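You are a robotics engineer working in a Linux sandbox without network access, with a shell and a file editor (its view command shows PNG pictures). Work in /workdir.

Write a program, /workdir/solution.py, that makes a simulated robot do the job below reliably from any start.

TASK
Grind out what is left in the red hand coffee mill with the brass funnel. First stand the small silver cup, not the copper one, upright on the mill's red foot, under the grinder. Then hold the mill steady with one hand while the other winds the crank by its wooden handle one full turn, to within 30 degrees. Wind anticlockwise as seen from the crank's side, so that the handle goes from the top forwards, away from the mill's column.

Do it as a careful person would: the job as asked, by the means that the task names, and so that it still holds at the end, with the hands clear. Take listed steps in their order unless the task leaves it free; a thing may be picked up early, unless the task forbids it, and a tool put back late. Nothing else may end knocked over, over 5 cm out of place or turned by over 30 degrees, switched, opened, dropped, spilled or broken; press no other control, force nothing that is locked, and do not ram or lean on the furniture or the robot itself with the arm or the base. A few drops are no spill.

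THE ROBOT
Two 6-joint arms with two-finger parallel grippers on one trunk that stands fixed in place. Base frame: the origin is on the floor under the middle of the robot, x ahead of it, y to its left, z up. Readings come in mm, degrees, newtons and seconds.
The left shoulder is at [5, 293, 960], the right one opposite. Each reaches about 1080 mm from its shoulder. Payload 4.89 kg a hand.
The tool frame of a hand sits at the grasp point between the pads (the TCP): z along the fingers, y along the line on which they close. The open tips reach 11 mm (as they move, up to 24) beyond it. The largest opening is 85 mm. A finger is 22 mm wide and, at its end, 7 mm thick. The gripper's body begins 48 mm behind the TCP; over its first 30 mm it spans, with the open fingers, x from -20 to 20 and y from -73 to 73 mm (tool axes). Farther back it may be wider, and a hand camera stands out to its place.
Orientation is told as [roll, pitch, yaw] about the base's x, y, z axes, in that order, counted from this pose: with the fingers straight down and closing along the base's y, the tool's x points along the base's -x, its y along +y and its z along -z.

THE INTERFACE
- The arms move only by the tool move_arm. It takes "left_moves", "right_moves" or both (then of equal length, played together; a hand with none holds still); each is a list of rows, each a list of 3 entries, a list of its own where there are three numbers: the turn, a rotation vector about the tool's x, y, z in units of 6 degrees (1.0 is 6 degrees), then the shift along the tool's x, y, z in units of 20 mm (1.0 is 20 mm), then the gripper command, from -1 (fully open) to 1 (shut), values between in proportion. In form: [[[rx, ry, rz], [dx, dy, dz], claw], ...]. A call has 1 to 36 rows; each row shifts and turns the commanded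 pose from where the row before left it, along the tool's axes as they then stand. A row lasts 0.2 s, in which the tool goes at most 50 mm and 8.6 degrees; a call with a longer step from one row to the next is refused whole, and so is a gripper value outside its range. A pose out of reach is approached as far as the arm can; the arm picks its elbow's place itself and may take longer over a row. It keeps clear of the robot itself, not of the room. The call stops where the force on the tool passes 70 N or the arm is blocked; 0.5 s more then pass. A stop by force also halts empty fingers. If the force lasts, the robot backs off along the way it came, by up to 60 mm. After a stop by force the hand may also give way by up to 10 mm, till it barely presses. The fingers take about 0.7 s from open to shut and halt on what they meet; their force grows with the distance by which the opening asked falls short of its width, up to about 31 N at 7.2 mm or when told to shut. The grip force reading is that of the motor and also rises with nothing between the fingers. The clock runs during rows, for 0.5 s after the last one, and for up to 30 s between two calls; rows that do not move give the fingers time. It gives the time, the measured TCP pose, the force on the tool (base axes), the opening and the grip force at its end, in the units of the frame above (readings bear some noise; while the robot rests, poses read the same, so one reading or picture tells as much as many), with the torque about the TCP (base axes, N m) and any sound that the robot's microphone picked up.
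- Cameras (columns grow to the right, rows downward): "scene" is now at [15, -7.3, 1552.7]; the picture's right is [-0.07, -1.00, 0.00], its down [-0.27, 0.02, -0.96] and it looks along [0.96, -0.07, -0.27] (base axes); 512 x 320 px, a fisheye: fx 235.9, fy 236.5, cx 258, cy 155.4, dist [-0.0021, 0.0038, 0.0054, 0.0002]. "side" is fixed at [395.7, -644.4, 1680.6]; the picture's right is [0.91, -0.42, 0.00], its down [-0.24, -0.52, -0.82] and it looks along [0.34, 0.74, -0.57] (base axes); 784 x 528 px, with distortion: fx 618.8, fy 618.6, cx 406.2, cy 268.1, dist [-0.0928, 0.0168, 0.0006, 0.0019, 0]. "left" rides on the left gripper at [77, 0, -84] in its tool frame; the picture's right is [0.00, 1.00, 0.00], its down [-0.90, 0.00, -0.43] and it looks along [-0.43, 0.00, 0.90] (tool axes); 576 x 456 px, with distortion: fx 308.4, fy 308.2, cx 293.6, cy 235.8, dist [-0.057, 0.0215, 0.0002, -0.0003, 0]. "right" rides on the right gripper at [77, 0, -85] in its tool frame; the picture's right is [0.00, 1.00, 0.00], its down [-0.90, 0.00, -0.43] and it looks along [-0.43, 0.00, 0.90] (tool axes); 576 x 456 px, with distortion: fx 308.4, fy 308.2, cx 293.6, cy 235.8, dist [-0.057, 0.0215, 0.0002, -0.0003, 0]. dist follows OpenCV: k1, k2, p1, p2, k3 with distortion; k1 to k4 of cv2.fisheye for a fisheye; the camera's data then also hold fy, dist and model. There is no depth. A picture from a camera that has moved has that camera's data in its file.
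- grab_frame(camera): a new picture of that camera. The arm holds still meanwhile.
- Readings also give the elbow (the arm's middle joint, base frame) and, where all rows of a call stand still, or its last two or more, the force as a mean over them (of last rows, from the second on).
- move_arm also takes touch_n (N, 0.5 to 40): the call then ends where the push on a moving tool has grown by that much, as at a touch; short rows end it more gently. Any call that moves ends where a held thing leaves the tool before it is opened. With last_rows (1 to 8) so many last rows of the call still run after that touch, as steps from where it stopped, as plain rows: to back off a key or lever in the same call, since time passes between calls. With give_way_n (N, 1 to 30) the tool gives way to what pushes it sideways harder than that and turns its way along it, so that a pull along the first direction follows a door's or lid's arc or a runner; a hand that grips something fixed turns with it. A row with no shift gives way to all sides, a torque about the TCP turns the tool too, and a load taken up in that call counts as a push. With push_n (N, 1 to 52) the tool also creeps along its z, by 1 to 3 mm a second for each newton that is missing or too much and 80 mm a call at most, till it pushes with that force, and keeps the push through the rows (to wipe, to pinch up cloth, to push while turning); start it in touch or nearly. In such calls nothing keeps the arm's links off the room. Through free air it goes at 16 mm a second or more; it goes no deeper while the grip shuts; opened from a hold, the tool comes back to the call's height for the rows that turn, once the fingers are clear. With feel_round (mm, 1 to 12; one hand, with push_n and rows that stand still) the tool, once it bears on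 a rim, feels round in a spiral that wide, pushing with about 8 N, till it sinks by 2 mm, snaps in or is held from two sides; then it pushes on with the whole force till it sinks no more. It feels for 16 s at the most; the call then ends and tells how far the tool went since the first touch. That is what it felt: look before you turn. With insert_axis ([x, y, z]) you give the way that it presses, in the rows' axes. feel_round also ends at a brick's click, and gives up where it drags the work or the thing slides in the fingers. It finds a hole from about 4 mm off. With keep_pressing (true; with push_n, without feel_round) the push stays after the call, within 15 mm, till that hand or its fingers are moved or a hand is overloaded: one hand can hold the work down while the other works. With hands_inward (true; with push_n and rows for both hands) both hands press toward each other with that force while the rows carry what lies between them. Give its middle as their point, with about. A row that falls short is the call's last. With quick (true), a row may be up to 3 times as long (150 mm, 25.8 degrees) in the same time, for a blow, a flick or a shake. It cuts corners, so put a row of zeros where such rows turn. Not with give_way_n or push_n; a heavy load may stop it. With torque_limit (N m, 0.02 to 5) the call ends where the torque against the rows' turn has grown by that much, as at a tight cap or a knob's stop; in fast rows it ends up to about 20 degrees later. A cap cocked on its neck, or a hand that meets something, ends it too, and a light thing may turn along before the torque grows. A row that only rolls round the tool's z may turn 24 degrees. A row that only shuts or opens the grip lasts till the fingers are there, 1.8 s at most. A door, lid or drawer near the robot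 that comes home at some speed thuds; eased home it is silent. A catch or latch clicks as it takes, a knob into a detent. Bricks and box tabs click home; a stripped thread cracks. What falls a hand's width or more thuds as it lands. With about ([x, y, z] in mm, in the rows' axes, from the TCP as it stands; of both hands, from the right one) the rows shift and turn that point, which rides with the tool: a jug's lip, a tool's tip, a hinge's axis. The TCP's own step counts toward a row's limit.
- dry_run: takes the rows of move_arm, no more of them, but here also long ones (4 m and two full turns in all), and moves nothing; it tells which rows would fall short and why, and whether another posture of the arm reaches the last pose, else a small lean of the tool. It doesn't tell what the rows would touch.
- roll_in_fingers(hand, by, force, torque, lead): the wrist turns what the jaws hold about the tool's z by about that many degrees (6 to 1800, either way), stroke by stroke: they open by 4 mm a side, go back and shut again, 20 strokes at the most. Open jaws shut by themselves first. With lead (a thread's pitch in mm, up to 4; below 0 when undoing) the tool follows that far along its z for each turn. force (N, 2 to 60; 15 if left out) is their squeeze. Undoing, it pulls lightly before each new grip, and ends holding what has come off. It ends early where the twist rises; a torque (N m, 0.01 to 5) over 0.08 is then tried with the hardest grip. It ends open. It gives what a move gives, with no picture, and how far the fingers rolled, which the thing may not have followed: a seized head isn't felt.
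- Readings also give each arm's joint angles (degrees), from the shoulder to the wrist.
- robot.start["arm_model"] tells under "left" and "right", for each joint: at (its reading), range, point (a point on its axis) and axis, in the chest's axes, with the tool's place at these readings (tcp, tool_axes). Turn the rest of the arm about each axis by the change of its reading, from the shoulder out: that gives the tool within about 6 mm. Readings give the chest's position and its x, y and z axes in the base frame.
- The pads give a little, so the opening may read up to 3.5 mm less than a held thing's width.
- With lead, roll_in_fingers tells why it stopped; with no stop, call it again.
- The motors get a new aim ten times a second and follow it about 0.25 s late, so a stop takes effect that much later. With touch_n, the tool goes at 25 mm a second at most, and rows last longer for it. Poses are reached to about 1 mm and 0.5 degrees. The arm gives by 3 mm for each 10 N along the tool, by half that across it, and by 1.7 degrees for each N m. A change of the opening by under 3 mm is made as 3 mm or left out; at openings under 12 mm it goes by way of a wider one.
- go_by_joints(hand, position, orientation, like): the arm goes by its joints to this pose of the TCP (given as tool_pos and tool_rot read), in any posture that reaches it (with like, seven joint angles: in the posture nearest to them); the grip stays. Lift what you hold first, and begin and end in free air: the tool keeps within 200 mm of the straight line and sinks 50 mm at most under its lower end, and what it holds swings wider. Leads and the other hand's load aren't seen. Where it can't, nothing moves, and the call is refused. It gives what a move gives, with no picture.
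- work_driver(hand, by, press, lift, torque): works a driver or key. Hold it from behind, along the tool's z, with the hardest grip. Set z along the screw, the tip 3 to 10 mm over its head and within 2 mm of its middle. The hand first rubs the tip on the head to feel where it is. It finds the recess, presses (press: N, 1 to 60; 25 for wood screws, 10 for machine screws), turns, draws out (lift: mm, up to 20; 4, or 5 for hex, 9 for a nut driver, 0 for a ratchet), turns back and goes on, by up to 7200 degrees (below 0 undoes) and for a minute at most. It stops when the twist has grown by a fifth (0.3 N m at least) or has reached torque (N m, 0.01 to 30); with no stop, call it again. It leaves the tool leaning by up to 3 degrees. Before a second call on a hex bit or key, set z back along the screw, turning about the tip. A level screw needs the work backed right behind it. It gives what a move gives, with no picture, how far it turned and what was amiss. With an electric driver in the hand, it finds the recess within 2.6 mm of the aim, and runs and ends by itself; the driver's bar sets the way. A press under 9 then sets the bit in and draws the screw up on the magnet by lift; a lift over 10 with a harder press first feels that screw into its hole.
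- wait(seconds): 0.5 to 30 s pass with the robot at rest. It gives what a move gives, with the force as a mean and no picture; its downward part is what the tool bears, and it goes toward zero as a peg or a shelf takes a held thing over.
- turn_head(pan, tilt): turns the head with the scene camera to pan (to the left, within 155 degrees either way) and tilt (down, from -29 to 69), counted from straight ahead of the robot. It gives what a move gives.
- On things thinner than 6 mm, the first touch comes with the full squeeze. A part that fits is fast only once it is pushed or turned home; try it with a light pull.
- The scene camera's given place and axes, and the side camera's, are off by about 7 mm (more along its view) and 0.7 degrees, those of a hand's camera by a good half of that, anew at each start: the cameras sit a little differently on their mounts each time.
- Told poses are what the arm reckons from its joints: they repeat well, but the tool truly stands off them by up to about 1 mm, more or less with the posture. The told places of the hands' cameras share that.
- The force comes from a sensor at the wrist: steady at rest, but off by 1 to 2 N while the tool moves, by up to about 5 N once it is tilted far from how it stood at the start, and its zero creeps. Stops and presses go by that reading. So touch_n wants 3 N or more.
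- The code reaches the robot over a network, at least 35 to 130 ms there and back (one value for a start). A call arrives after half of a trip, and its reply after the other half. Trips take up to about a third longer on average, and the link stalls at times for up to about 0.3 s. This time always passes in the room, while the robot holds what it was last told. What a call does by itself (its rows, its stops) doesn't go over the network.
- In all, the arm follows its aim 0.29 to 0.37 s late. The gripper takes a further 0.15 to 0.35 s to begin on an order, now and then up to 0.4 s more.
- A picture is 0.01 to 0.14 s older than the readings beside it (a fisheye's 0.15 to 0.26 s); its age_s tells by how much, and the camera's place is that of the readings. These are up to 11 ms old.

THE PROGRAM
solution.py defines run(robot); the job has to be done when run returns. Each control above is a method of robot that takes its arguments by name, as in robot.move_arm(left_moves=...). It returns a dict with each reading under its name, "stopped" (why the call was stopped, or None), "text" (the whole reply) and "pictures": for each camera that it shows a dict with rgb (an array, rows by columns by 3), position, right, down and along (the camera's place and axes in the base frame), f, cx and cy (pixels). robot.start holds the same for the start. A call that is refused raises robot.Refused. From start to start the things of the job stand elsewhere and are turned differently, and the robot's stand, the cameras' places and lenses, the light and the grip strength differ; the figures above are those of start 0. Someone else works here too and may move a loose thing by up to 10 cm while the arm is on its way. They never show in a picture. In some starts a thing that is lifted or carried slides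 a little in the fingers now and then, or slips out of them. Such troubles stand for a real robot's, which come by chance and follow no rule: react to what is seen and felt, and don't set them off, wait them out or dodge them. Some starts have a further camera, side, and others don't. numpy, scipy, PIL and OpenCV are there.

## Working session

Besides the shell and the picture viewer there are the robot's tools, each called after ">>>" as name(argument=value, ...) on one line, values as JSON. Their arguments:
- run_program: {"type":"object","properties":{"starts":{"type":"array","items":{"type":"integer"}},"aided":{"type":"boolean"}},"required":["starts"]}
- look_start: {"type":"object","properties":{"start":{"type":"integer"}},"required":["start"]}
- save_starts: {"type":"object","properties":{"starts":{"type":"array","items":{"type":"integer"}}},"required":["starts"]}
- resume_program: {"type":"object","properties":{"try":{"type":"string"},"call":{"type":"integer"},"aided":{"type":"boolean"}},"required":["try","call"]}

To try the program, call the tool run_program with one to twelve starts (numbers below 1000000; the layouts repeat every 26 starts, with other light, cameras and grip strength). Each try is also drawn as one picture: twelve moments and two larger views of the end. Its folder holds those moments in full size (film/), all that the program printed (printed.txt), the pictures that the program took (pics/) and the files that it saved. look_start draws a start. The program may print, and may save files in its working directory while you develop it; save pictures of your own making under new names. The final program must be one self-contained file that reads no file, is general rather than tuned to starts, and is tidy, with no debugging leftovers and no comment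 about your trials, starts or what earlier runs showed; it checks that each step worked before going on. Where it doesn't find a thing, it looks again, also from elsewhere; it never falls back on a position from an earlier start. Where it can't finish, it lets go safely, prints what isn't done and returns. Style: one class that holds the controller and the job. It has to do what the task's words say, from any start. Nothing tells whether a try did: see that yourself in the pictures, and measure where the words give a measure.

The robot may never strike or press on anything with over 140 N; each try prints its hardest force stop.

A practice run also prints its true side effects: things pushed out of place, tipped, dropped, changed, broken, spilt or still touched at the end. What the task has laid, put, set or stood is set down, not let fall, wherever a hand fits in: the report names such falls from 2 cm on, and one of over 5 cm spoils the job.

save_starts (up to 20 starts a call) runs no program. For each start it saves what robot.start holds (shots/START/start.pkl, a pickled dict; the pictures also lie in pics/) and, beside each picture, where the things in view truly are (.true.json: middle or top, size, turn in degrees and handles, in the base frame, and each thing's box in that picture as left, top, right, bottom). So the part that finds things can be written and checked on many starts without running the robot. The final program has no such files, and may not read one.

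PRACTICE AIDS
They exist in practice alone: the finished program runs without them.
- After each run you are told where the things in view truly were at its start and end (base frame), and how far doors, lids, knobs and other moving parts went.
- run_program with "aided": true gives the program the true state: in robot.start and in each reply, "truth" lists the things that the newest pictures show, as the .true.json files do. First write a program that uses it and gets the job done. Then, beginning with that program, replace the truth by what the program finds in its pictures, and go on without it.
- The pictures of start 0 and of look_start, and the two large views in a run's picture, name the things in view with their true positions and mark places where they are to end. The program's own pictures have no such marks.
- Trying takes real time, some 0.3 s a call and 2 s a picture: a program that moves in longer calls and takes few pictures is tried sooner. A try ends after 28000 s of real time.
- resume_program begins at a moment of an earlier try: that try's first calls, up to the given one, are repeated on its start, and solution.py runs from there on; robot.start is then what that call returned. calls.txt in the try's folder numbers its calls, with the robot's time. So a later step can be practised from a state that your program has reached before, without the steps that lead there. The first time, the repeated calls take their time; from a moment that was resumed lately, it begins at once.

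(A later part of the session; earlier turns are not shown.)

```bash
cd /workdir && ls && ls src dev runs | head -100 && wc -l src/*.py dev/d2.py && cat src/0_head.py
```

```text
data
dev
mont.py
pics
runs
shots
solution.py
src
start0
tab.py
v
dev:
d1.py
d2.py
e1.py
e2.py
e3.py
e4.py
kin.py
lib.py
sum.sh
t1.py
t10.py
t11.py
t12.py
t13.py
t14.py
t15.py
t16.py
t17.py
t2.py
t3.py
t4.py
t5.py
t6.py
t7.py
t8.py
t9.py
t_col.py
t_k2.py
t_kin.py
vis.py
xlib.py

runs:
003_start9
004_start0
005_start0
005_start12
006_start12
007_start17
008_start0
008_start9
009_start1
009_start10
009_start11
009_start12
009_start13
009_start2
009_start3
009_start4
009_start5
009_start6
009_start7
009_start8
010_start14
010_start15
010_start16
010_start17
010_start18
010_start19
010_start20
010_start21
010_start22
010_start23
010_start24
010_start25
011_start12
012_start12
013_start12
014_start12
015_start12
016_start12
017_start0
017_start13
017_start15
017_start2
017_start20
017_start25

src:
0_head.py
1_sight.py
2_plan.py
3_control.py
4_see.py
5_plans.py
6_act.py
  308 src/0_head.py
  254 src/1_sight.py
   59 src/2_plan.py
  161 src/3_control.py
  146 src/4_see.py
  157 src/5_plans.py
  168 src/6_act.py
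   53 dev/d2.py
 1306 total
"""Stand the silver cup under the coffee mill, steady the mill and wind its crank once round.

Lengths are in mm and angles in degrees (joint angles in radians).  The mill's own frame stands
on the worktop under the spout, with x along the crank's axle and y toward the column.
"""
import itertools

import cv2
import numpy as np
from scipy import ndimage, optimize, sparse
from scipy.sparse import csgraph
from scipy.spatial.transform import Rotation

HANDS = ("left", "right")
OTHER = {"left": "right", "right": "left"}
UP = np.array([0.0, 0.0, 1.0])
ROUNDS = 3

# The left arm; the right one is its mirror image.
MIRROR = np.array([1.0, -1.0, 1.0])
ARM_BASE = np.array([60.0, 420.0, 960.0])
UPPER_ARM, FOREARM, WRIST_ASIDE, WRIST, TOOL = 425.0, 392.0, 134.0, 100.0, 242.0
JOINT_LOW = np.radians([-120, -85, 14, -58, 18, -168])
JOINT_HIGH = np.radians([120, 100, 156, 262, 162, 168])
JOINT_REACH = np.array([700.0, 700.0, 500.0, 300.0, 250.0, 100.0])
PARKED = np.radians([-15, -25, 85, 70, 90, 0])
TOOL_DOWN = np.diag([-1.0, 1.0, -1.0])
OPEN = 85.0
LENS_PLACE, LENS_TILT = np.array([77.0, 0.0, -84.5]), 25.5

# The kitchen: a worktop of standard height with wall cupboards over its rear half.
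WORKTOP, WORKTOP_DEPTH, EDGE_THICKNESS = 915.0, 635.0, 38.0
CUPBOARD_ABOVE, CUPBOARD_BEHIND, TALLEST = 520.0, 250.0, 430.0
CELL, MAP_FROM, MAP_TO = 10.0, np.array([-100.0, -650.0, 0.0]), np.array([650.0, 850.0, 560.0])

# Where the survey looks from: the hand, how far left of the mill, the aim (depth, left), the roll, high or low.
SURVEY = [("left", 600, (150, 380), 0, 0), ("left", 430, (170, 400), 70, 1), ("left", 300, (130, 200), 0, 0),
          ("left", 170, (170, 120), -70, 1), ("left", 20, (150, 80), 0, 0), ("right", -400, (150, -180), 0, 0),
          ("right", -230, (170, -200), 70, 1), ("right", -120, (130, -80), 0, 0), ("right", 0, (170, -40), -70, 1),
          ("right", 150, (200, -20), 0, 1)]

# The mill and the cup, with heights counted from the worktop.
FOOT_TOP, AXLE, THROW, HANDLE_GRIP = 14.0, 157.0, 75.0, 124.0
CARRY, OVER, GATE, PUSH_OPENING = 12.0, 11.0, 125.0, 34.0
HANDLE_WIDTH, REGRIP, NOTCH, DRAW_BACK = 22.5, 56.0, 15.0, 65.0
COLUMN_Y, FUNNEL_TOP, FUNNEL_WALL = 80.0, 275.0, 55.0
CUP_RADIUS, CUP_BASE_RADIUS, CUP_HEIGHT, RIM_HEIGHT = 40.0, 34.5, 60.0, 61.0


def turn(axis, degrees):
    """Rotation matrices about the axis 'x', 'y' or 'z'."""
    angle = np.radians(np.asarray(degrees, float))
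    vectors = angle.reshape(-1, 1) * np.eye(3)["xyz".index(axis)]
    return Rotation.from_rotvec(vectors).as_matrix().reshape(angle.shape + (3, 3))


def pointing(azimuth, pitch, roll=0.0):
    """Tool axes with the fingers along an azimuth and pitched down; unrolled, the camera is underneath."""
    return turn("z", azimuth) @ turn("y", np.subtract(pitch, 90.0)) @ TOOL_DOWN @ turn("z", roll)


def heading(azimuth):
    """Level unit vectors."""
    angle = np.radians(azimuth)
    return np.stack([np.cos(angle), np.sin(angle), 0 * angle], -1)


def bearing(vector):
    return np.degrees(np.arctan2(vector[..., 1], vector[..., 0]))


def wrap(degrees):
    return (degrees + 180.0) % 360.0 - 180.0


def length(vectors):
    return np.sqrt((vectors * vectors).sum(-1))


def forward(hand, joints):
    """Link directions and points of an arm, and its tool pose, for any array of joint angles."""
    q1, q2, q3, q4, q5, q6 = (joints[..., i, None] for i in range(6))
    out = np.concatenate([np.cos(q1), -np.sin(q1), 0 * q1], -1)
    axle = np.concatenate([np.sin(q1), np.cos(q1), 0 * q1], -1)
    upper = np.sin(q2) * out + np.cos(q2) * UP
    fore = np.sin(q2 + q3) * out + np.cos(q2 + q3) * UP
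    dip = q2 + q3 - q4
    link = np.cos(dip) * out - np.sin(dip) * UP
    below = -np.sin(dip) * out - np.cos(dip) * UP
    tool_z = np.sin(q5) * below - np.cos(q5) * axle
    tool_x = -np.cos(q6) * link - np.sin(q6) * (np.sin(q5) * axle + np.cos(q5) * below)
    elbow = ARM_BASE + UPPER_ARM * upper
    wrist = elbow + FOREARM * fore
    centre = wrist - WRIST_ASIDE * axle + WRIST * link
    arm = dict(base=ARM_BASE + 0 * out, axle=axle, upper=upper, fore=fore, link=link, elbow=elbow, wrist=wrist,
               centre=centre, place=centre + TOOL * tool_z, x=tool_x, z=tool_z)
    if hand == "right":
        arm = {name: value * MIRROR for name, value in arm.items()}
    arm["axes"] = np.stack([arm["x"], np.cross(arm["z"], arm["x"]), arm["z"]], -1)
    return arm


def inverse(hand, place, axes):
    """Joint angles for any array of tool poses; the elbow is straight where a pose is out of reach."""
    mirror = MIRROR if hand == "right" else 1.0
    place, tool_x, tool_z = np.broadcast_arrays(place * mirror, axes[..., 0] * mirror, axes[..., 2] * mirror)
    centre = place - TOOL * tool_z - ARM_BASE
    radius = np.maximum(length(centre[..., :2]), WRIST_ASIDE)
    q1 = -np.arctan2(centre[..., 1], centre[..., 0]) - np.arcsin(WRIST_ASIDE / radius)
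    out = np.stack([np.cos(q1), -np.sin(q1), 0 * q1], -1)
    axle = np.stack([np.sin(q1), np.cos(q1), 0 * q1], -1)
    q5 = np.arccos(np.clip(-(tool_z * axle).sum(-1), -1, 1))
    dip = np.arctan2(-(tool_z * out).sum(-1), -tool_z[..., 2])
    link = np.cos(dip)[..., None] * out - np.sin(dip)[..., None] * UP
    q6 = np.arctan2(-(tool_x * np.cross(link, tool_z)).sum(-1), -(tool_x * link).sum(-1))
    wrist = centre - WRIST * link
    ahead, above = (wrist * out).sum(-1), wrist[..., 2]
    bend = (ahead ** 2 + above ** 2 - UPPER_ARM ** 2 - FOREARM ** 2) / (2 * UPPER_ARM * FOREARM)
    q3 = np.arccos(np.clip(bend, -1, 1))
    q2 = np.arctan2(ahead, above) - np.arctan2(FOREARM * np.sin(q3), UPPER_ARM + FOREARM * np.cos(q3))
    q4 = (q2 + q3 - dip + 1.35) % (2 * np.pi) - 1.35
    return np.stack([q1, q2, q3, q4, q5, q6], -1)


def tip_advance(width):
    """How much farther the fingertips reach at this opening than when fully open."""
    return np.sqrt(57.2 ** 2 - (width / 2 - 4.9) ** 2) - 43.1


def gripper_balls(width):
    """Balls (x, y, z, radius) that cover the gripper in its tool frame: twelve pads' and two fingers' first."""
    half, ahead, shut = width / 2, tip_advance(width), 1 - width / OPEN
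    balls = [(x, side * (half + 6), z + ahead, 7) for side in (1, -1) for x in (-5, 5) for z in (5, -7, -19)]
    balls += [(0, side * (half + 10), ahead - 35, 13) for side in (1, -1)]
    for side in (1, -1):
        knuckle = np.array([0, side * (half + 20), ahead - 43, 14])
        driver = np.array([0, side * (58 - 10 * shut), 23 * shut - 84, 14])
        balls += [knuckle, (knuckle + driver) / 2, driver]
        balls += [(x, side * (half - 2 + 8 * shut), ahead - 49, 11) for x in (-9, 9)]
        balls += [(0, side * 15, -69, 21), (0, side * 22, -90, 22)]
        balls += [(-42, side * 7, z, 17) for z in (-94, -110)]
    balls += [(80, 0, -99, 19), (52, 0, -113, 10)]
    balls += [(0, 0, -z, 42) for z in (120, 148, 176, 204, 232, 260)]
    return np.array(balls, float)


def arm_balls(hand, joints, width):
    """Centres and radii of balls that cover a whole arm: the gripper's 40 first, then back to the base."""
    arm, gripper = forward(hand, joints), gripper_balls(width)
    axle = arm["axle"]
    links = [(arm["centre"] - s * arm["link"], 44) for s in (40, 78, 114)]
    links += [(arm["wrist"] - s * axle, 44) for s in (95, 55, 20, -12)]
    links += [(arm["elbow"] - 7 * axle + s * arm["fore"], 44) for s in np.linspace(350, 60, 7)]
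    links += [(arm["elbow"] - s * axle, 62) for s in (20, 85, 150)]
    links += [(arm["base"] - 138 * axle + s * arm["upper"], 56) for s in np.linspace(365, 65, 6)]
    links += [(arm["base"] - s * axle, 65) for s in (150, 75, 0)] + [(arm["base"] - 90 * UP, 70)]
    on_tool = arm["place"][..., None, :] + gripper[:, :3] @ np.swapaxes(arm["axes"], -1, -2)
    centres = np.concatenate([on_tool, np.stack([centre for centre, _ in links], -2)], -2)
    return centres.astype(np.float32), np.array([*gripper[:, 3], *(r for _, r in links)], np.float32)


def ball_gap(centres, radii, others, other_radii):
    """The smallest gap between two sets of balls."""
    squares = ((centres ** 2).sum(-1)[..., :, None] + (others ** 2).sum(-1)[..., None, :]
               - 2 * centres @ np.swapaxes(others, -1, -2))
    return (np.sqrt(np.maximum(squares, 0)) - radii[:, None] - other_radii).min((-1, -2))


def outside(*excesses):
    """Signed distance from a solid, given how far a point exceeds each of its bounds."""
    beyond = np.sqrt(sum(np.maximum(excess, 0) ** 2 for excess in excesses))
    return beyond + np.minimum(np.maximum.reduce(excesses), 0)


def from_segment(u, v, start, end):
    """Distance of the points (u, v) from a segment in their plane."""
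    du, dv = end[0] - start[0], end[1] - start[1]
    share = np.clip(((u - start[0]) * du + (v - start[1]) * dv) / (du * du + dv * dv), 0, 1)
    return np.hypot(u - start[0] - share * du, v - start[1] - share * dv)


def mill_distance(points, crank, handle=True):
    """Distance from the mill of points in its frame; crank is an angle, or None for its whole sweep."""
    x, y, z = points[..., 0], points[..., 1], points[..., 2]
    round_spout, round_axle = np.hypot(x, y), np.hypot(y, z - AXLE)
    parts = [outside(outside(abs(x) - 50, abs(y - 7.5) - 67.5) - 25, z - FOOT_TOP),
             outside(outside(abs(x) - 22, abs(y - COLUMN_Y) - 10) - 8, z - 189),
             outside(abs(x) - 22, abs(y - 50) - 20, abs(z - 169) - 16),
             outside(round_axle - 40, abs(x) - 35),
             outside(round_axle - 7, abs(x - 60) - 26),
             outside(round_spout - 16, abs(z - 155) - 49),
             from_segment(round_spout, z, (18, 194), (FUNNEL_WALL, 235)) - 4,
             from_segment(round_spout, z, (FUNNEL_WALL, 235), (FUNNEL_WALL, FUNNEL_TOP - 4)) - 5]
    if crank is None:
        parts.append(outside(round_axle - THROW - 12, abs(x - 110) - 37))
    else:
        crank = np.asarray(crank)[..., None] if np.ndim(crank) else crank
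        tip = (-THROW * np.sin(np.radians(crank)), AXLE + THROW * np.cos(np.radians(crank)))
        parts.append(outside(from_segment(y, z, (0, AXLE), tip) - 7, abs(x - 79) - 6))
        if handle:
            parts.append(outside(np.hypot(y - tip[0], z - tip[1]) - 12, abs(x - 115) - 32))
    return np.minimum.reduce(parts)


def ring(radius, count=20):
    angle = np.linspace(0, 2 * np.pi, count, endpoint=False)
    return radius * np.stack([np.cos(angle), np.sin(angle)], -1)


def upright(outlines):
    """Corner points of a convex solid from level outlines, given as (points, height)."""
    return np.vstack([np.column_stack([points, np.full(len(points), height)]) for points, height in outlines])


def rounded_box(half_x, y_from, y_to, z_from, z_to, corner):
    arc = ring(corner, 16)
    middle, half = np.array([0, (y_from + y_to) / 2]), np.array([half_x, (y_to - y_from) / 2]) - corner
    outline = np.vstack([middle + half * sign + arc[(arc * sign >= -1e-9).all(1)]
                         for sign in np.array([(1, 1), (1, -1), (-1, 1), (-1, -1)])])
    return upright([(outline, z_from), (outline, z_to)])


def along_axle(radius, x_from, x_to, z=AXLE):
    return upright([(ring(radius), x_from), (ring(radius), x_to)])[:, [2, 0, 1]] + [0, 0, z]


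# Convex pieces of the things as the cameras see them.
RED_BODY = [rounded_box(75, -85, 100, 0, FOOT_TOP, 25), rounded_box(30, 62, 98, FOOT_TOP, 187, 9),
            rounded_box(20, 30, 70, 155, 183, 2), along_axle(39, -35, 35), upright([(ring(15), 107), (ring(15), 130)])]
FUNNEL = upright([(ring(22), 195), (ring(57, 32), 235), (ring(60, 32), FUNNEL_TOP)])
SHAFT = along_axle(5, 35, 75)
CRANK_ARM = rounded_box(5, -6, 6, AXLE - 3, AXLE + THROW + 3, 3) + [78, 0, 0]
HANDLE = along_axle(11.3, 83, 146, AXLE + THROW)
MILL_MARKS = np.vstack([upright([(ring(48, 8), 245), (ring(52, 8), 270)]),
                        rounded_box(66, -76, 91, FOOT_TOP, FOOT_TOP, 20)[:20:2],
                        [(x, 88, z) for x in (-20, 20) for z in (50, 90, 130, 175)]])
SPHERE = upright([(ring(np.cos(angle), 10), np.sin(angle)) for angle in np.linspace(-1.3, 1.3, 5)])
CUP = upright([(ring(CUP_BASE_RADIUS, 32), 0), (ring(CUP_RADIUS, 32), CUP_HEIGHT)])


def project(view, points):
    """Pixels of points in a picture; points that the camera cannot see land far outside it."""
    offset = points - view["position"]
    x, y, z = offset @ view["right"], offset @ view["down"], offset @ view["along"]
    k = view["dist"]
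    if view["model"] == "fisheye":
        radius = np.hypot(x, y) + 1e-9
        angle = np.arctan2(radius, z)
        square = angle ** 2
        scale = angle * (1 + square * (k[0] + square * (k[1] + square * (k[2] + square * k[3])))) / radius
        u, v = x * scale, y * scale
    else:
        z = np.maximum(z, 1e-2 * np.hypot(x, y) + 1e-6)
        x, y = x / z, y / z
        square = np.minimum(x * x + y * y, 2.5)
        scale = 1 + square * (k[0] + square * (k[1] + square * k[4]))
        u = x * scale + 2 * k[2] * x * y + k[3] * (square + 2 * x * x)
        v = y * scale + 2 * k[3] * x * y + k[2] * (square + 2 * y * y)
    return np.stack([view["cx"] + view["f"] * u, view["cy"] + view["fy"] * v], -1)


def remounted(view, error):
    """A view whose camera is shifted (mm) and turned (degrees) from where it was told, along its own axes."""
    position, axes = view["told"]
    right, down, along = Rotation.from_rotvec(error[3:], degrees=True).as_matrix().T @ axes
    return dict(view, position=position + error[:3] @ axes, right=right, down=down, along=along)


def sample(image, pixels, fill=0.0):
    """Values of an image at any array of pixels."""
    flat = np.clip(pixels.reshape(-1, 2), -9999, 9999).astype(np.float32)
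    padded = np.vstack([flat, np.zeros((-len(flat) % 1024, 2), np.float32)]).reshape(-1, 1024, 2)
    values = cv2.remap(image, padded, None, cv2.INTER_LINEAR, borderValue=(fill,) * 4)
    return values.reshape((-1,) + image.shape[2:])[:len(flat)].reshape(pixels.shape[:-1] + image.shape[2:])


def blur(image, sigma):
    return cv2.GaussianBlur(np.asarray(image, np.float32), (0, 0), sigma)


def ramp(values, low, high):
    return np.clip((values - low) / (high - low), 0, 1)


def grow(mask, radius):
    disc = cv2.getStructuringElement(cv2.MORPH_ELLIPSE, (2 * radius + 1,) * 2)
    return cv2.dilate(mask.astype(np.uint8), disc) > 0


def silhouette(view, solids, box=None, fine=1):
    """How much of each pixel (of a box: left, top, right, bottom) the convex solids cover."""
    left, top, right, bottom = box or (0, 0, *view["rgb"].shape[1::-1])
    image = np.zeros(((bottom - top) * fine, (right - left) * fine), np.uint8)
    for solid in solids:
        pixels = (np.clip(project(view, solid), -3000, 3000) - (left, top) + 0.5) * fine - 0.5
        cv2.fillConvexPoly(image, cv2.convexHull(np.round(pixels * 16).astype(np.int32)), 255, shift=4)
    return cv2.resize(image, (right - left, bottom - top), interpolation=cv2.INTER_AREA).astype(np.float32) / 255


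def placed(points, pose):
    """Points of the mill's frame in the base frame, for a pose (x, y, yaw)."""
    return points @ turn("z", pose[2]).T + [pose[0], pose[1], WORKTOP]


def cranked(points, angle):
    """Points of the crank when it is wound by an angle."""
    return (points - AXLE * UP) @ turn("x", angle).T + AXLE * UP
```

```bash
cd /workdir && cat src/1_sight.py src/2_plan.py
```

```text
def hues(view, sigma=0.8):
    """How red against green and how green against blue each pixel is, whatever its brightness."""
    logs = np.log(blur(view["rgb"], sigma) + 5)
    return logs[..., :2] - logs[..., 1:]


def paints(view):
    """How much each pixel looks like the mill's red and like its brass."""
    warm, yellow = np.moveaxis(hues(view), -1, 0)
    return ramp(warm - 1.2 * np.maximum(yellow, 0), 0.12, 0.32), ramp(yellow - 1.2 * np.maximum(warm, 0), 0.2, 0.4)


def level_grid(xs, ys):
    return np.stack([*np.meshgrid(xs, ys, indexing="ij"), np.full((len(xs), len(ys)), WORKTOP)], -1)


def spot_mill(view):
    """Where a picture shows a brass funnel over a red drum over a red foot, or None."""
    red, brass = paints(view)
    spots = level_grid(np.arange(-200, 1400, 10.0), np.arange(-1400, 1400, 10.0))

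    def cover(paint, radius, height):
        offsets = upright([(ring(radius, 8), height)])
        return sample(paint, project(view, spots[:, :, None] + offsets)).mean(-1)

    score = (cover(brass, 30, 255) * cover(red, 15, AXLE - 10) * cover(red, 58, FOOT_TOP)
             * (1 - cover(red, 150, FOOT_TOP)))
    score = blur(score, 1.0)
    best = np.unravel_index(score.argmax(), score.shape)
    return spots[best] if score[best] > 0.12 else None


def spot_edge(view, mill):
    """The worktop's front edge near the mill: the bearing into the worktop, and the edge's distance along it."""
    hue = hues(view, 1.2)
    stone = np.median(sample(hue, project(view, mill + upright([(ring(r, 24), 0) for r in (130, 160)]))), 0)
    alike = np.exp(-((hue - stone) ** 2).sum(-1) / 0.15 ** 2).astype(np.float32)
    sideways, depths = np.arange(-450, 451, 15.0), np.arange(-560, 40, 4.0)
    found = []
    for inward in bearing(mill) + np.arange(-75, 76.0):
        points = mill - EDGE_THICKNESS * UP + depths[:, None, None] * heading(inward)
        share = sample(alike, project(view, points + sideways[:, None] * heading(inward + 90)), 0.5).mean(1)
        step = np.convolve(share, np.repeat([1, -1], 8) / 8, "valid")
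        found.append((step.max(), inward, mill @ heading(inward) + depths[step.argmax() + 8] - 2))
    step, inward, distance = max(found)
    return (inward, distance) if step > 0.3 else None


def speckles(view, plane):
    """The fine pattern that a picture shows at the points of a plane, and where it shows them."""
    pixels = project(view, plane)
    grey = np.sqrt(sample(view["rgb"], pixels).mean(-1))
    return blur(grey, 0.8) - blur(grey, 5), sample(view["seen"], pixels) > 0.99


def peak(values):
    """Where a grid of values is highest, to a fraction of a cell; None if that is on its border."""
    i, j = np.unravel_index(values.argmax(), values.shape)
    if not (0 < i < values.shape[0] - 1 and 0 < j < values.shape[1] - 1):
        return None
    lines = values[i - 1:i + 2, j], values[i, j - 1:j + 2]
    return np.array([i, j]) + [(a - c) / (2 * (a - 2 * b + c) - 1e-9) for a, b, c in lines]


def mounting_errors(views, plane, reach, half=13):
    """Each camera's error on its mount, from how the worktop's pattern differs in place between pictures."""
    patterns = [speckles(view, plane) for view in views]
    whole = [ndimage.minimum_filter(seen, 2 * half + 1) for _, seen in patterns]
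    cell = np.array([plane[1, 0] - plane[0, 0], plane[0, 1] - plane[0, 0]])
    border = half + reach
    pairs, points = [], []
    for i, j in itertools.product(*(range(border, size - border, 2 * half) for size in plane.shape[:2])):
        for a, b in itertools.combinations([n for n, seen in enumerate(whole) if seen[i, j]], 2):
            match = cv2.matchTemplate(patterns[b][0][i - border:i + border + 1, j - border:j + border + 1],
                                      patterns[a][0][i - half:i + half + 1, j - half:j + half + 1], cv2.TM_CCOEFF_NORMED)
            found = peak(match) if match.max() > 0.7 else None
            if found is not None:
                pairs.append((a, b))
                points.append((plane[i, j], plane[i, j] + (found - reach) @ cell))
    if len(pairs) < 40:
        return None
    pairs, cameras = np.array(pairs), sorted({view["camera"] for view in views})

    def frames(some):
        return (np.array([view["position"] for view in some])[pairs],
                np.array([[view["right"], view["down"], view["along"]] for view in some])[pairs])

    lenses, axes = frames(views)
    rays = np.einsum("npij,npj->npi", axes, np.array(points) - lenses)

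    def misfits(errors):
        lenses, axes = frames([remounted(v, errors.reshape(-1, 6)[cameras.index(v["camera"])]) for v in views])
        sights = np.einsum("npij,npi->npj", axes, rays)
        hits = lenses + sights * ((WORKTOP - lenses[..., 2]) / sights[..., 2])[..., None]
        gaps = (hits[:, 0] - hits[:, 1])[:, :2]
        gaps = gaps / (1 + (length(gaps) / 2)[:, None] ** 2) ** 0.3
        return np.concatenate([gaps.ravel() / 3, errors / np.tile(np.repeat([4, 0.45], 3), len(cameras))])

    errors = optimize.least_squares(misfits, np.zeros(6 * len(cameras)), diff_step=None, x_scale="jac").x
    return dict(zip(cameras, errors.reshape(-1, 6)))


def outline(view, solids, covers=()):
    """Points on the visible outline of some convex solids, and its outward direction there in the picture."""
    points, normals = [], []
    for solid in solids:
        pixels = np.clip(project(view, solid), -2000, 2000)
        hull = cv2.convexHull(pixels.astype(np.float32), returnPoints=False)[:, 0]
        hull = np.append(hull, hull[0])
        sides = np.diff(pixels[hull], axis=0)
        passed = np.concatenate([[0], np.cumsum(length(sides) + 1e-9)])
        marks = np.arange(0, passed[-1], 3.0)
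        points.append(np.stack([np.interp(marks, passed, column) for column in solid[hull].T], -1))
        side = sides[np.searchsorted(passed, marks, "right") - 1]
        normals.append(side[:, ::-1] * [1, -1] / (length(side)[:, None] + 1e-9))
    points, normals = np.vstack(points), np.vstack(normals)
    pixels = project(view, points)
    clear = cv2.erode(view["seen"] * (1 - silhouette(view, covers)), np.ones((7, 7)), borderValue=0)
    keep = (sample(clear, pixels) > 0.9) & (sample(silhouette(view, solids), pixels + 2.5 * normals) < 0.1)
    return points[keep], normals[keep]


def profiles(image, pixels, normals, reach):
    """An image's values on short lines across an outline, and the offsets at which they lie."""
    offsets = np.arange(-reach, reach + 0.1, 0.5)
    return sample(image, pixels[:, None] + offsets[:, None] * normals[:, None]), offsets


def search_mill(views, near, reach):
    """The pose within reach of a place at which most of the mill falls on its colours in all pictures."""
    offsets = np.arange(-reach, reach + 1, 12.0)
    poses = np.stack(np.meshgrid(near[0] + offsets, near[1] + offsets, np.arange(0, 360.0, 10)), -1).reshape(-1, 3)
    points = MILL_MARKS @ np.swapaxes(turn("z", poses[:, 2]), -1, -2) + (poses * [1, 1, 0] + WORKTOP * UP)[:, None]
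    score = 0
    for view in views:
        red, brass = paints(view)
        pixels = project(view, points)
        funnel = MILL_MARKS[:, 2] > 200
        for paint, marks in ((brass, funnel), (np.maximum(red, brass), ~funnel)):
            paint = blur(paint * view["seen"] + 0.6 * (1 - view["seen"]), 2)
            score = score + sample(paint, pixels[:, marks], 0.6).sum(-1)
    return poses[score.argmax()]


def fit_mill(views, pose, crank, cup=None):
    """The mill's pose with its outlines drawn onto the edges of its colours, and the share of them that fit."""
    colours = [paints(view) for view in views]
    pose = np.array(pose, float)
    for reach in (10, 6, 4, 3):
        funnel = placed(FUNNEL, pose)
        covers = [placed(cranked(part, crank), pose) for part in (HANDLE, CRANK_ARM, SHAFT)]
        covers += [] if cup is None else [CUP + cup]
        slopes, gaps, found = [], [], []
        for view, (red, brass) in zip(views, colours):
            for kind, paint, solids, hiding in ((0, red, [placed(part, pose) for part in RED_BODY], [funnel, *covers]),
                                                (1, brass, [funnel], covers)):
                points, normals = outline(view, solids, hiding)
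                if len(points) == 0:
                    continue
                pixels = project(view, points)
                values, offsets = profiles(paint, pixels, normals, reach + 1.5)
                fall = values[:, :-6] - values[:, 6:]
                weights = np.maximum(fall - 0.8 * fall.max(1, keepdims=True), 0) + 1e-9
                gaps.append(weights @ offsets[3:-3] / weights.sum(1))
                found.append(fall.max(1) > 0.4)
                swing = np.radians(1) * np.cross(UP, points - [pose[0], pose[1], 0])
                moves = [((project(view, points + shift) - pixels) * normals).sum(1) for shift in (*np.eye(3)[:2], swing)]
                slopes.append(np.column_stack([*moves, np.tile(np.eye(2)[kind], (len(points), 1))]))
        if sum(map(np.sum, found)) < 30:
            return pose, 0.0
        slopes, gaps, found = map(np.concatenate, (slopes, gaps, found))
        change = np.zeros(5)
        for _ in range(8):
            weighted = slopes.T * found / (1 + ((gaps - slopes @ change) / (reach / 4)) ** 2)
            change = np.linalg.solve(weighted @ slopes + np.diag([0.02, 0.02, 0.1, 5, 5]), weighted @ gaps)
        pose += change[:3]
    return pose, np.mean(found & (abs(gaps - slopes @ change) < 1.5))


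def rim_scores(views, plane, stone):
    """How like the middle of the silver cup's rim each point of a plane of 2 mm cells is: edges round a grey inside."""
    u, v = np.meshgrid(*[np.arange(-44, 45, 2.0)] * 2, indexing="ij")
    radius, angle = np.hypot(u, v), np.arctan2(v, u)
    hoop = np.exp(-((radius - CUP_RADIUS + 0.5) / 2) ** 2)
    hoop, disc = hoop / hoop.sum(), (radius < 33) / (radius < 33).sum()
    edges = greys = sights = 0
    for view in views:
        pixels = project(view, plane)
        seen = sample(view["seen"], pixels)
        down, across = np.gradient(blur(np.sqrt(sample(view["rgb"].astype(np.float32), pixels)), 0.7), axis=(0, 1))
        strength = seen / ((down ** 2 + across ** 2).sum(-1) + 0.06)
        edge = (cv2.filter2D((down ** 2 - across ** 2).sum(-1) * strength, -1, hoop * np.cos(2 * angle))
                + cv2.filter2D((2 * down * across).sum(-1) * strength, -1, hoop * np.sin(2 * angle)))
        warm, yellow = np.moveaxis(sample(hues(view), pixels) - stone[view["camera"]], -1, 0)
        grey = ramp(-yellow, 0, 0.1) * ramp(-warm, -0.2, -0.1) * seen
        sight = cv2.filter2D(seen, -1, hoop)
        edges, sights = edges + edge, sights + sight
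        greys = greys + cv2.filter2D(grey, -1, disc) * np.maximum(edge, 0)
    return np.minimum(edges, 1.5 * greys) / (sights + 0.5)


def best_point(plane, scores):
    """The point of a plane with the highest score."""
    cell = peak(np.pad(scores, 1, constant_values=-1)) - 1
    return plane[0, 0] + cell @ [plane[1, 0] - plane[0, 0], plane[0, 1] - plane[0, 0]]


def find_crank(views, pose, stone, near):
    """The crank's angle, within a quarter turn of a guess, at which the pictures show even, pale wood; or None."""
    angles = near + np.arange(-90, 91, 2.0)
    lines = np.array([[(x, y, AXLE + THROW + z) for x in range(92, 141, 4)] for y, z in ring(6, 6)])
    points = np.array([placed(cranked(lines, angle), pose) for angle in angles])
    score = 0
    for view in views:
        pixels = project(view, points)
        warm, yellow = np.moveaxis(sample(hues(view), pixels).mean(-2) - stone[view["camera"]], -1, 0)
        spread = np.log(sample(view["rgb"], pixels).mean(-1) + 5).std(-1)
        wood = ramp(yellow, -0.03, 0.08) * ramp(-yellow, -0.45, -0.3) * ramp(-warm, -0.32, -0.22)
        score = score + (wood * ramp(-spread, -0.12, -0.05) * sample(view["seen"], pixels).min(-1)).mean(-1)
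    score = ndimage.gaussian_filter1d(score, 2)
    best = angles[score.argmax()]
    return best if score.max() > 1.5 * score[abs(angles - best) > 25].max() + 0.3 else None


def bare_worktop(views, plane, stone):
    """For each picture, where on a plane of 2 mm cells it shows the worktop, with the pattern that another one shows."""
    curves = []
    for view in views:
        pattern, seen = speckles(view, plane)
        bends = np.stack([ndimage.gaussian_filter(pattern, 1.7, order) for order in ((2, 0), (0, 2))], -1)
        floor = 0.5 * np.sqrt(blur(bends ** 2, 4))[seen].mean(0)
        curves.append(seen[..., None] * bends / np.sqrt(blur(bends ** 2, 2) + floor ** 2))
    bare = []
    for view, curve in zip(views, curves):
        agreement = np.max([blur(curve * other, 4).min(-1) for other in curves if other is not curve], 0)
        warm, yellow = np.moveaxis(blur(sample(hues(view), project(view, plane)), 3) - stone[view["camera"]], -1, 0)
        found = (agreement > 0.4) & (abs(warm - 0.06) < 0.12) & (abs(yellow - 0.03) < 0.14)
        labels, _ = ndimage.label(grow(~grow(~found, 3), 3))
        found = (np.bincount(labels.ravel()) > 900)[labels] & (labels > 0)
        glare = grow(sample(view["rgb"], project(view, plane)).min(-1) > 210, 4)
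        bare.append(~grow(~grow(found, 6), 6) | glare & ~grow(~grow(found, 14), 14))
    return bare


def without(view, solids):
    """A view in which known solids are masked like the robot's own arms."""
    return dict(view, seen=view["seen"] * ~grow(silhouette(view, solids) > 0, 3))


def mill_solids(pose, crank, foot=True):
    parts = [*RED_BODY[0 if foot else 1:], FUNNEL, SHAFT, cranked(CRANK_ARM, crank), cranked(HANDLE, crank)]
    return [placed(part, pose) for part in parts]


def between(start, end, count):
    return start + np.linspace(0, 1, count)[:, None] * (end - start)


def route(start, goal, slack, weights, spread):
    """The corners of a short way between two states that keeps slack(states) up, or None.

    The weights turn a state's change into mm; the way round is sought within about spread mm.
    """
    random = np.random.default_rng(0)
    ends = slack(np.array([start, goal]))
    for wanted, count in ((25, 150), (8, 250), (0, 400)):
        scatter = random.normal(size=(count, len(start))) * random.uniform(0.1, 1, (count, 1)) * spread / weights
        nodes = between(start, goal, count) + scatter
        nodes = np.vstack([start, goal, nodes[slack(nodes) > wanted]])
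        costs = length((nodes[:, None] - nodes) * weights) + 60
        checked = set()
        for _ in range(count):
            reach, before = csgraph.dijkstra(costs, indices=1, return_predecessors=True)
            if reach[0] > 1e6:
                break
            way = [0]
            while way[-1] != 1:
                way.append(before[way[-1]])
            for a, b in zip(way, way[1:]):
                if (a, b) in checked:
                    continue
                states = between(nodes[a], nodes[b], int(costs[a, b] / 12))
                from_ends = length((states[:, None] - nodes[:2]) * weights)
                needed = np.minimum(wanted, (np.minimum(ends, wanted) - 2 + 0.1 * from_ends).min(1))
                if (slack(states) < needed).any():
                    costs[a, b] = costs[b, a] = 1e9
                    break
                checked.add((a, b))
            else:
                return nodes[way]
    return None


def holds():
    """Ways to hold the mill, as (place, axes, opening before, width when held, cost) in its frame."""
    found = []
    for pitch in np.arange(15.0, 81, 10):
        for height in (110, 140, 168):
            found.append(((0, COLUMN_Y + 3, height), pointing(-90, pitch), OPEN, 60, 0))
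        found.append(((-8, COLUMN_Y, 120), pointing(0, pitch), 56, 36, 0))
    for round_rim, pitch, side in itertools.product(np.arange(0.0, 360, 15), (45, 55, 65, 78, 90), (1, -1)):
        axes = pointing(round_rim + 90 * side, pitch)
        found.append((FUNNEL_WALL * heading(round_rim) + (FUNNEL_TOP - 10) * UP - 9 * axes[:, 2], axes, 34, 6, 8))
    return [(np.array(place, float), axes @ turn("z", roll), *rest) for place, axes, *rest in found for roll in (0, 180)]


def handle_grip(wound, roll, tilt):
    """The tool's pose on the handle, in the mill's frame: rolled about the handle and tilted away from its line."""
    axes = turn("x", roll) @ pointing(180.0, tilt)
    middle = (turn("x", wound) @ [HANDLE_GRIP, 0, THROW]) + AXLE * UP
    return middle - 6 * axes[..., 2], axes
```

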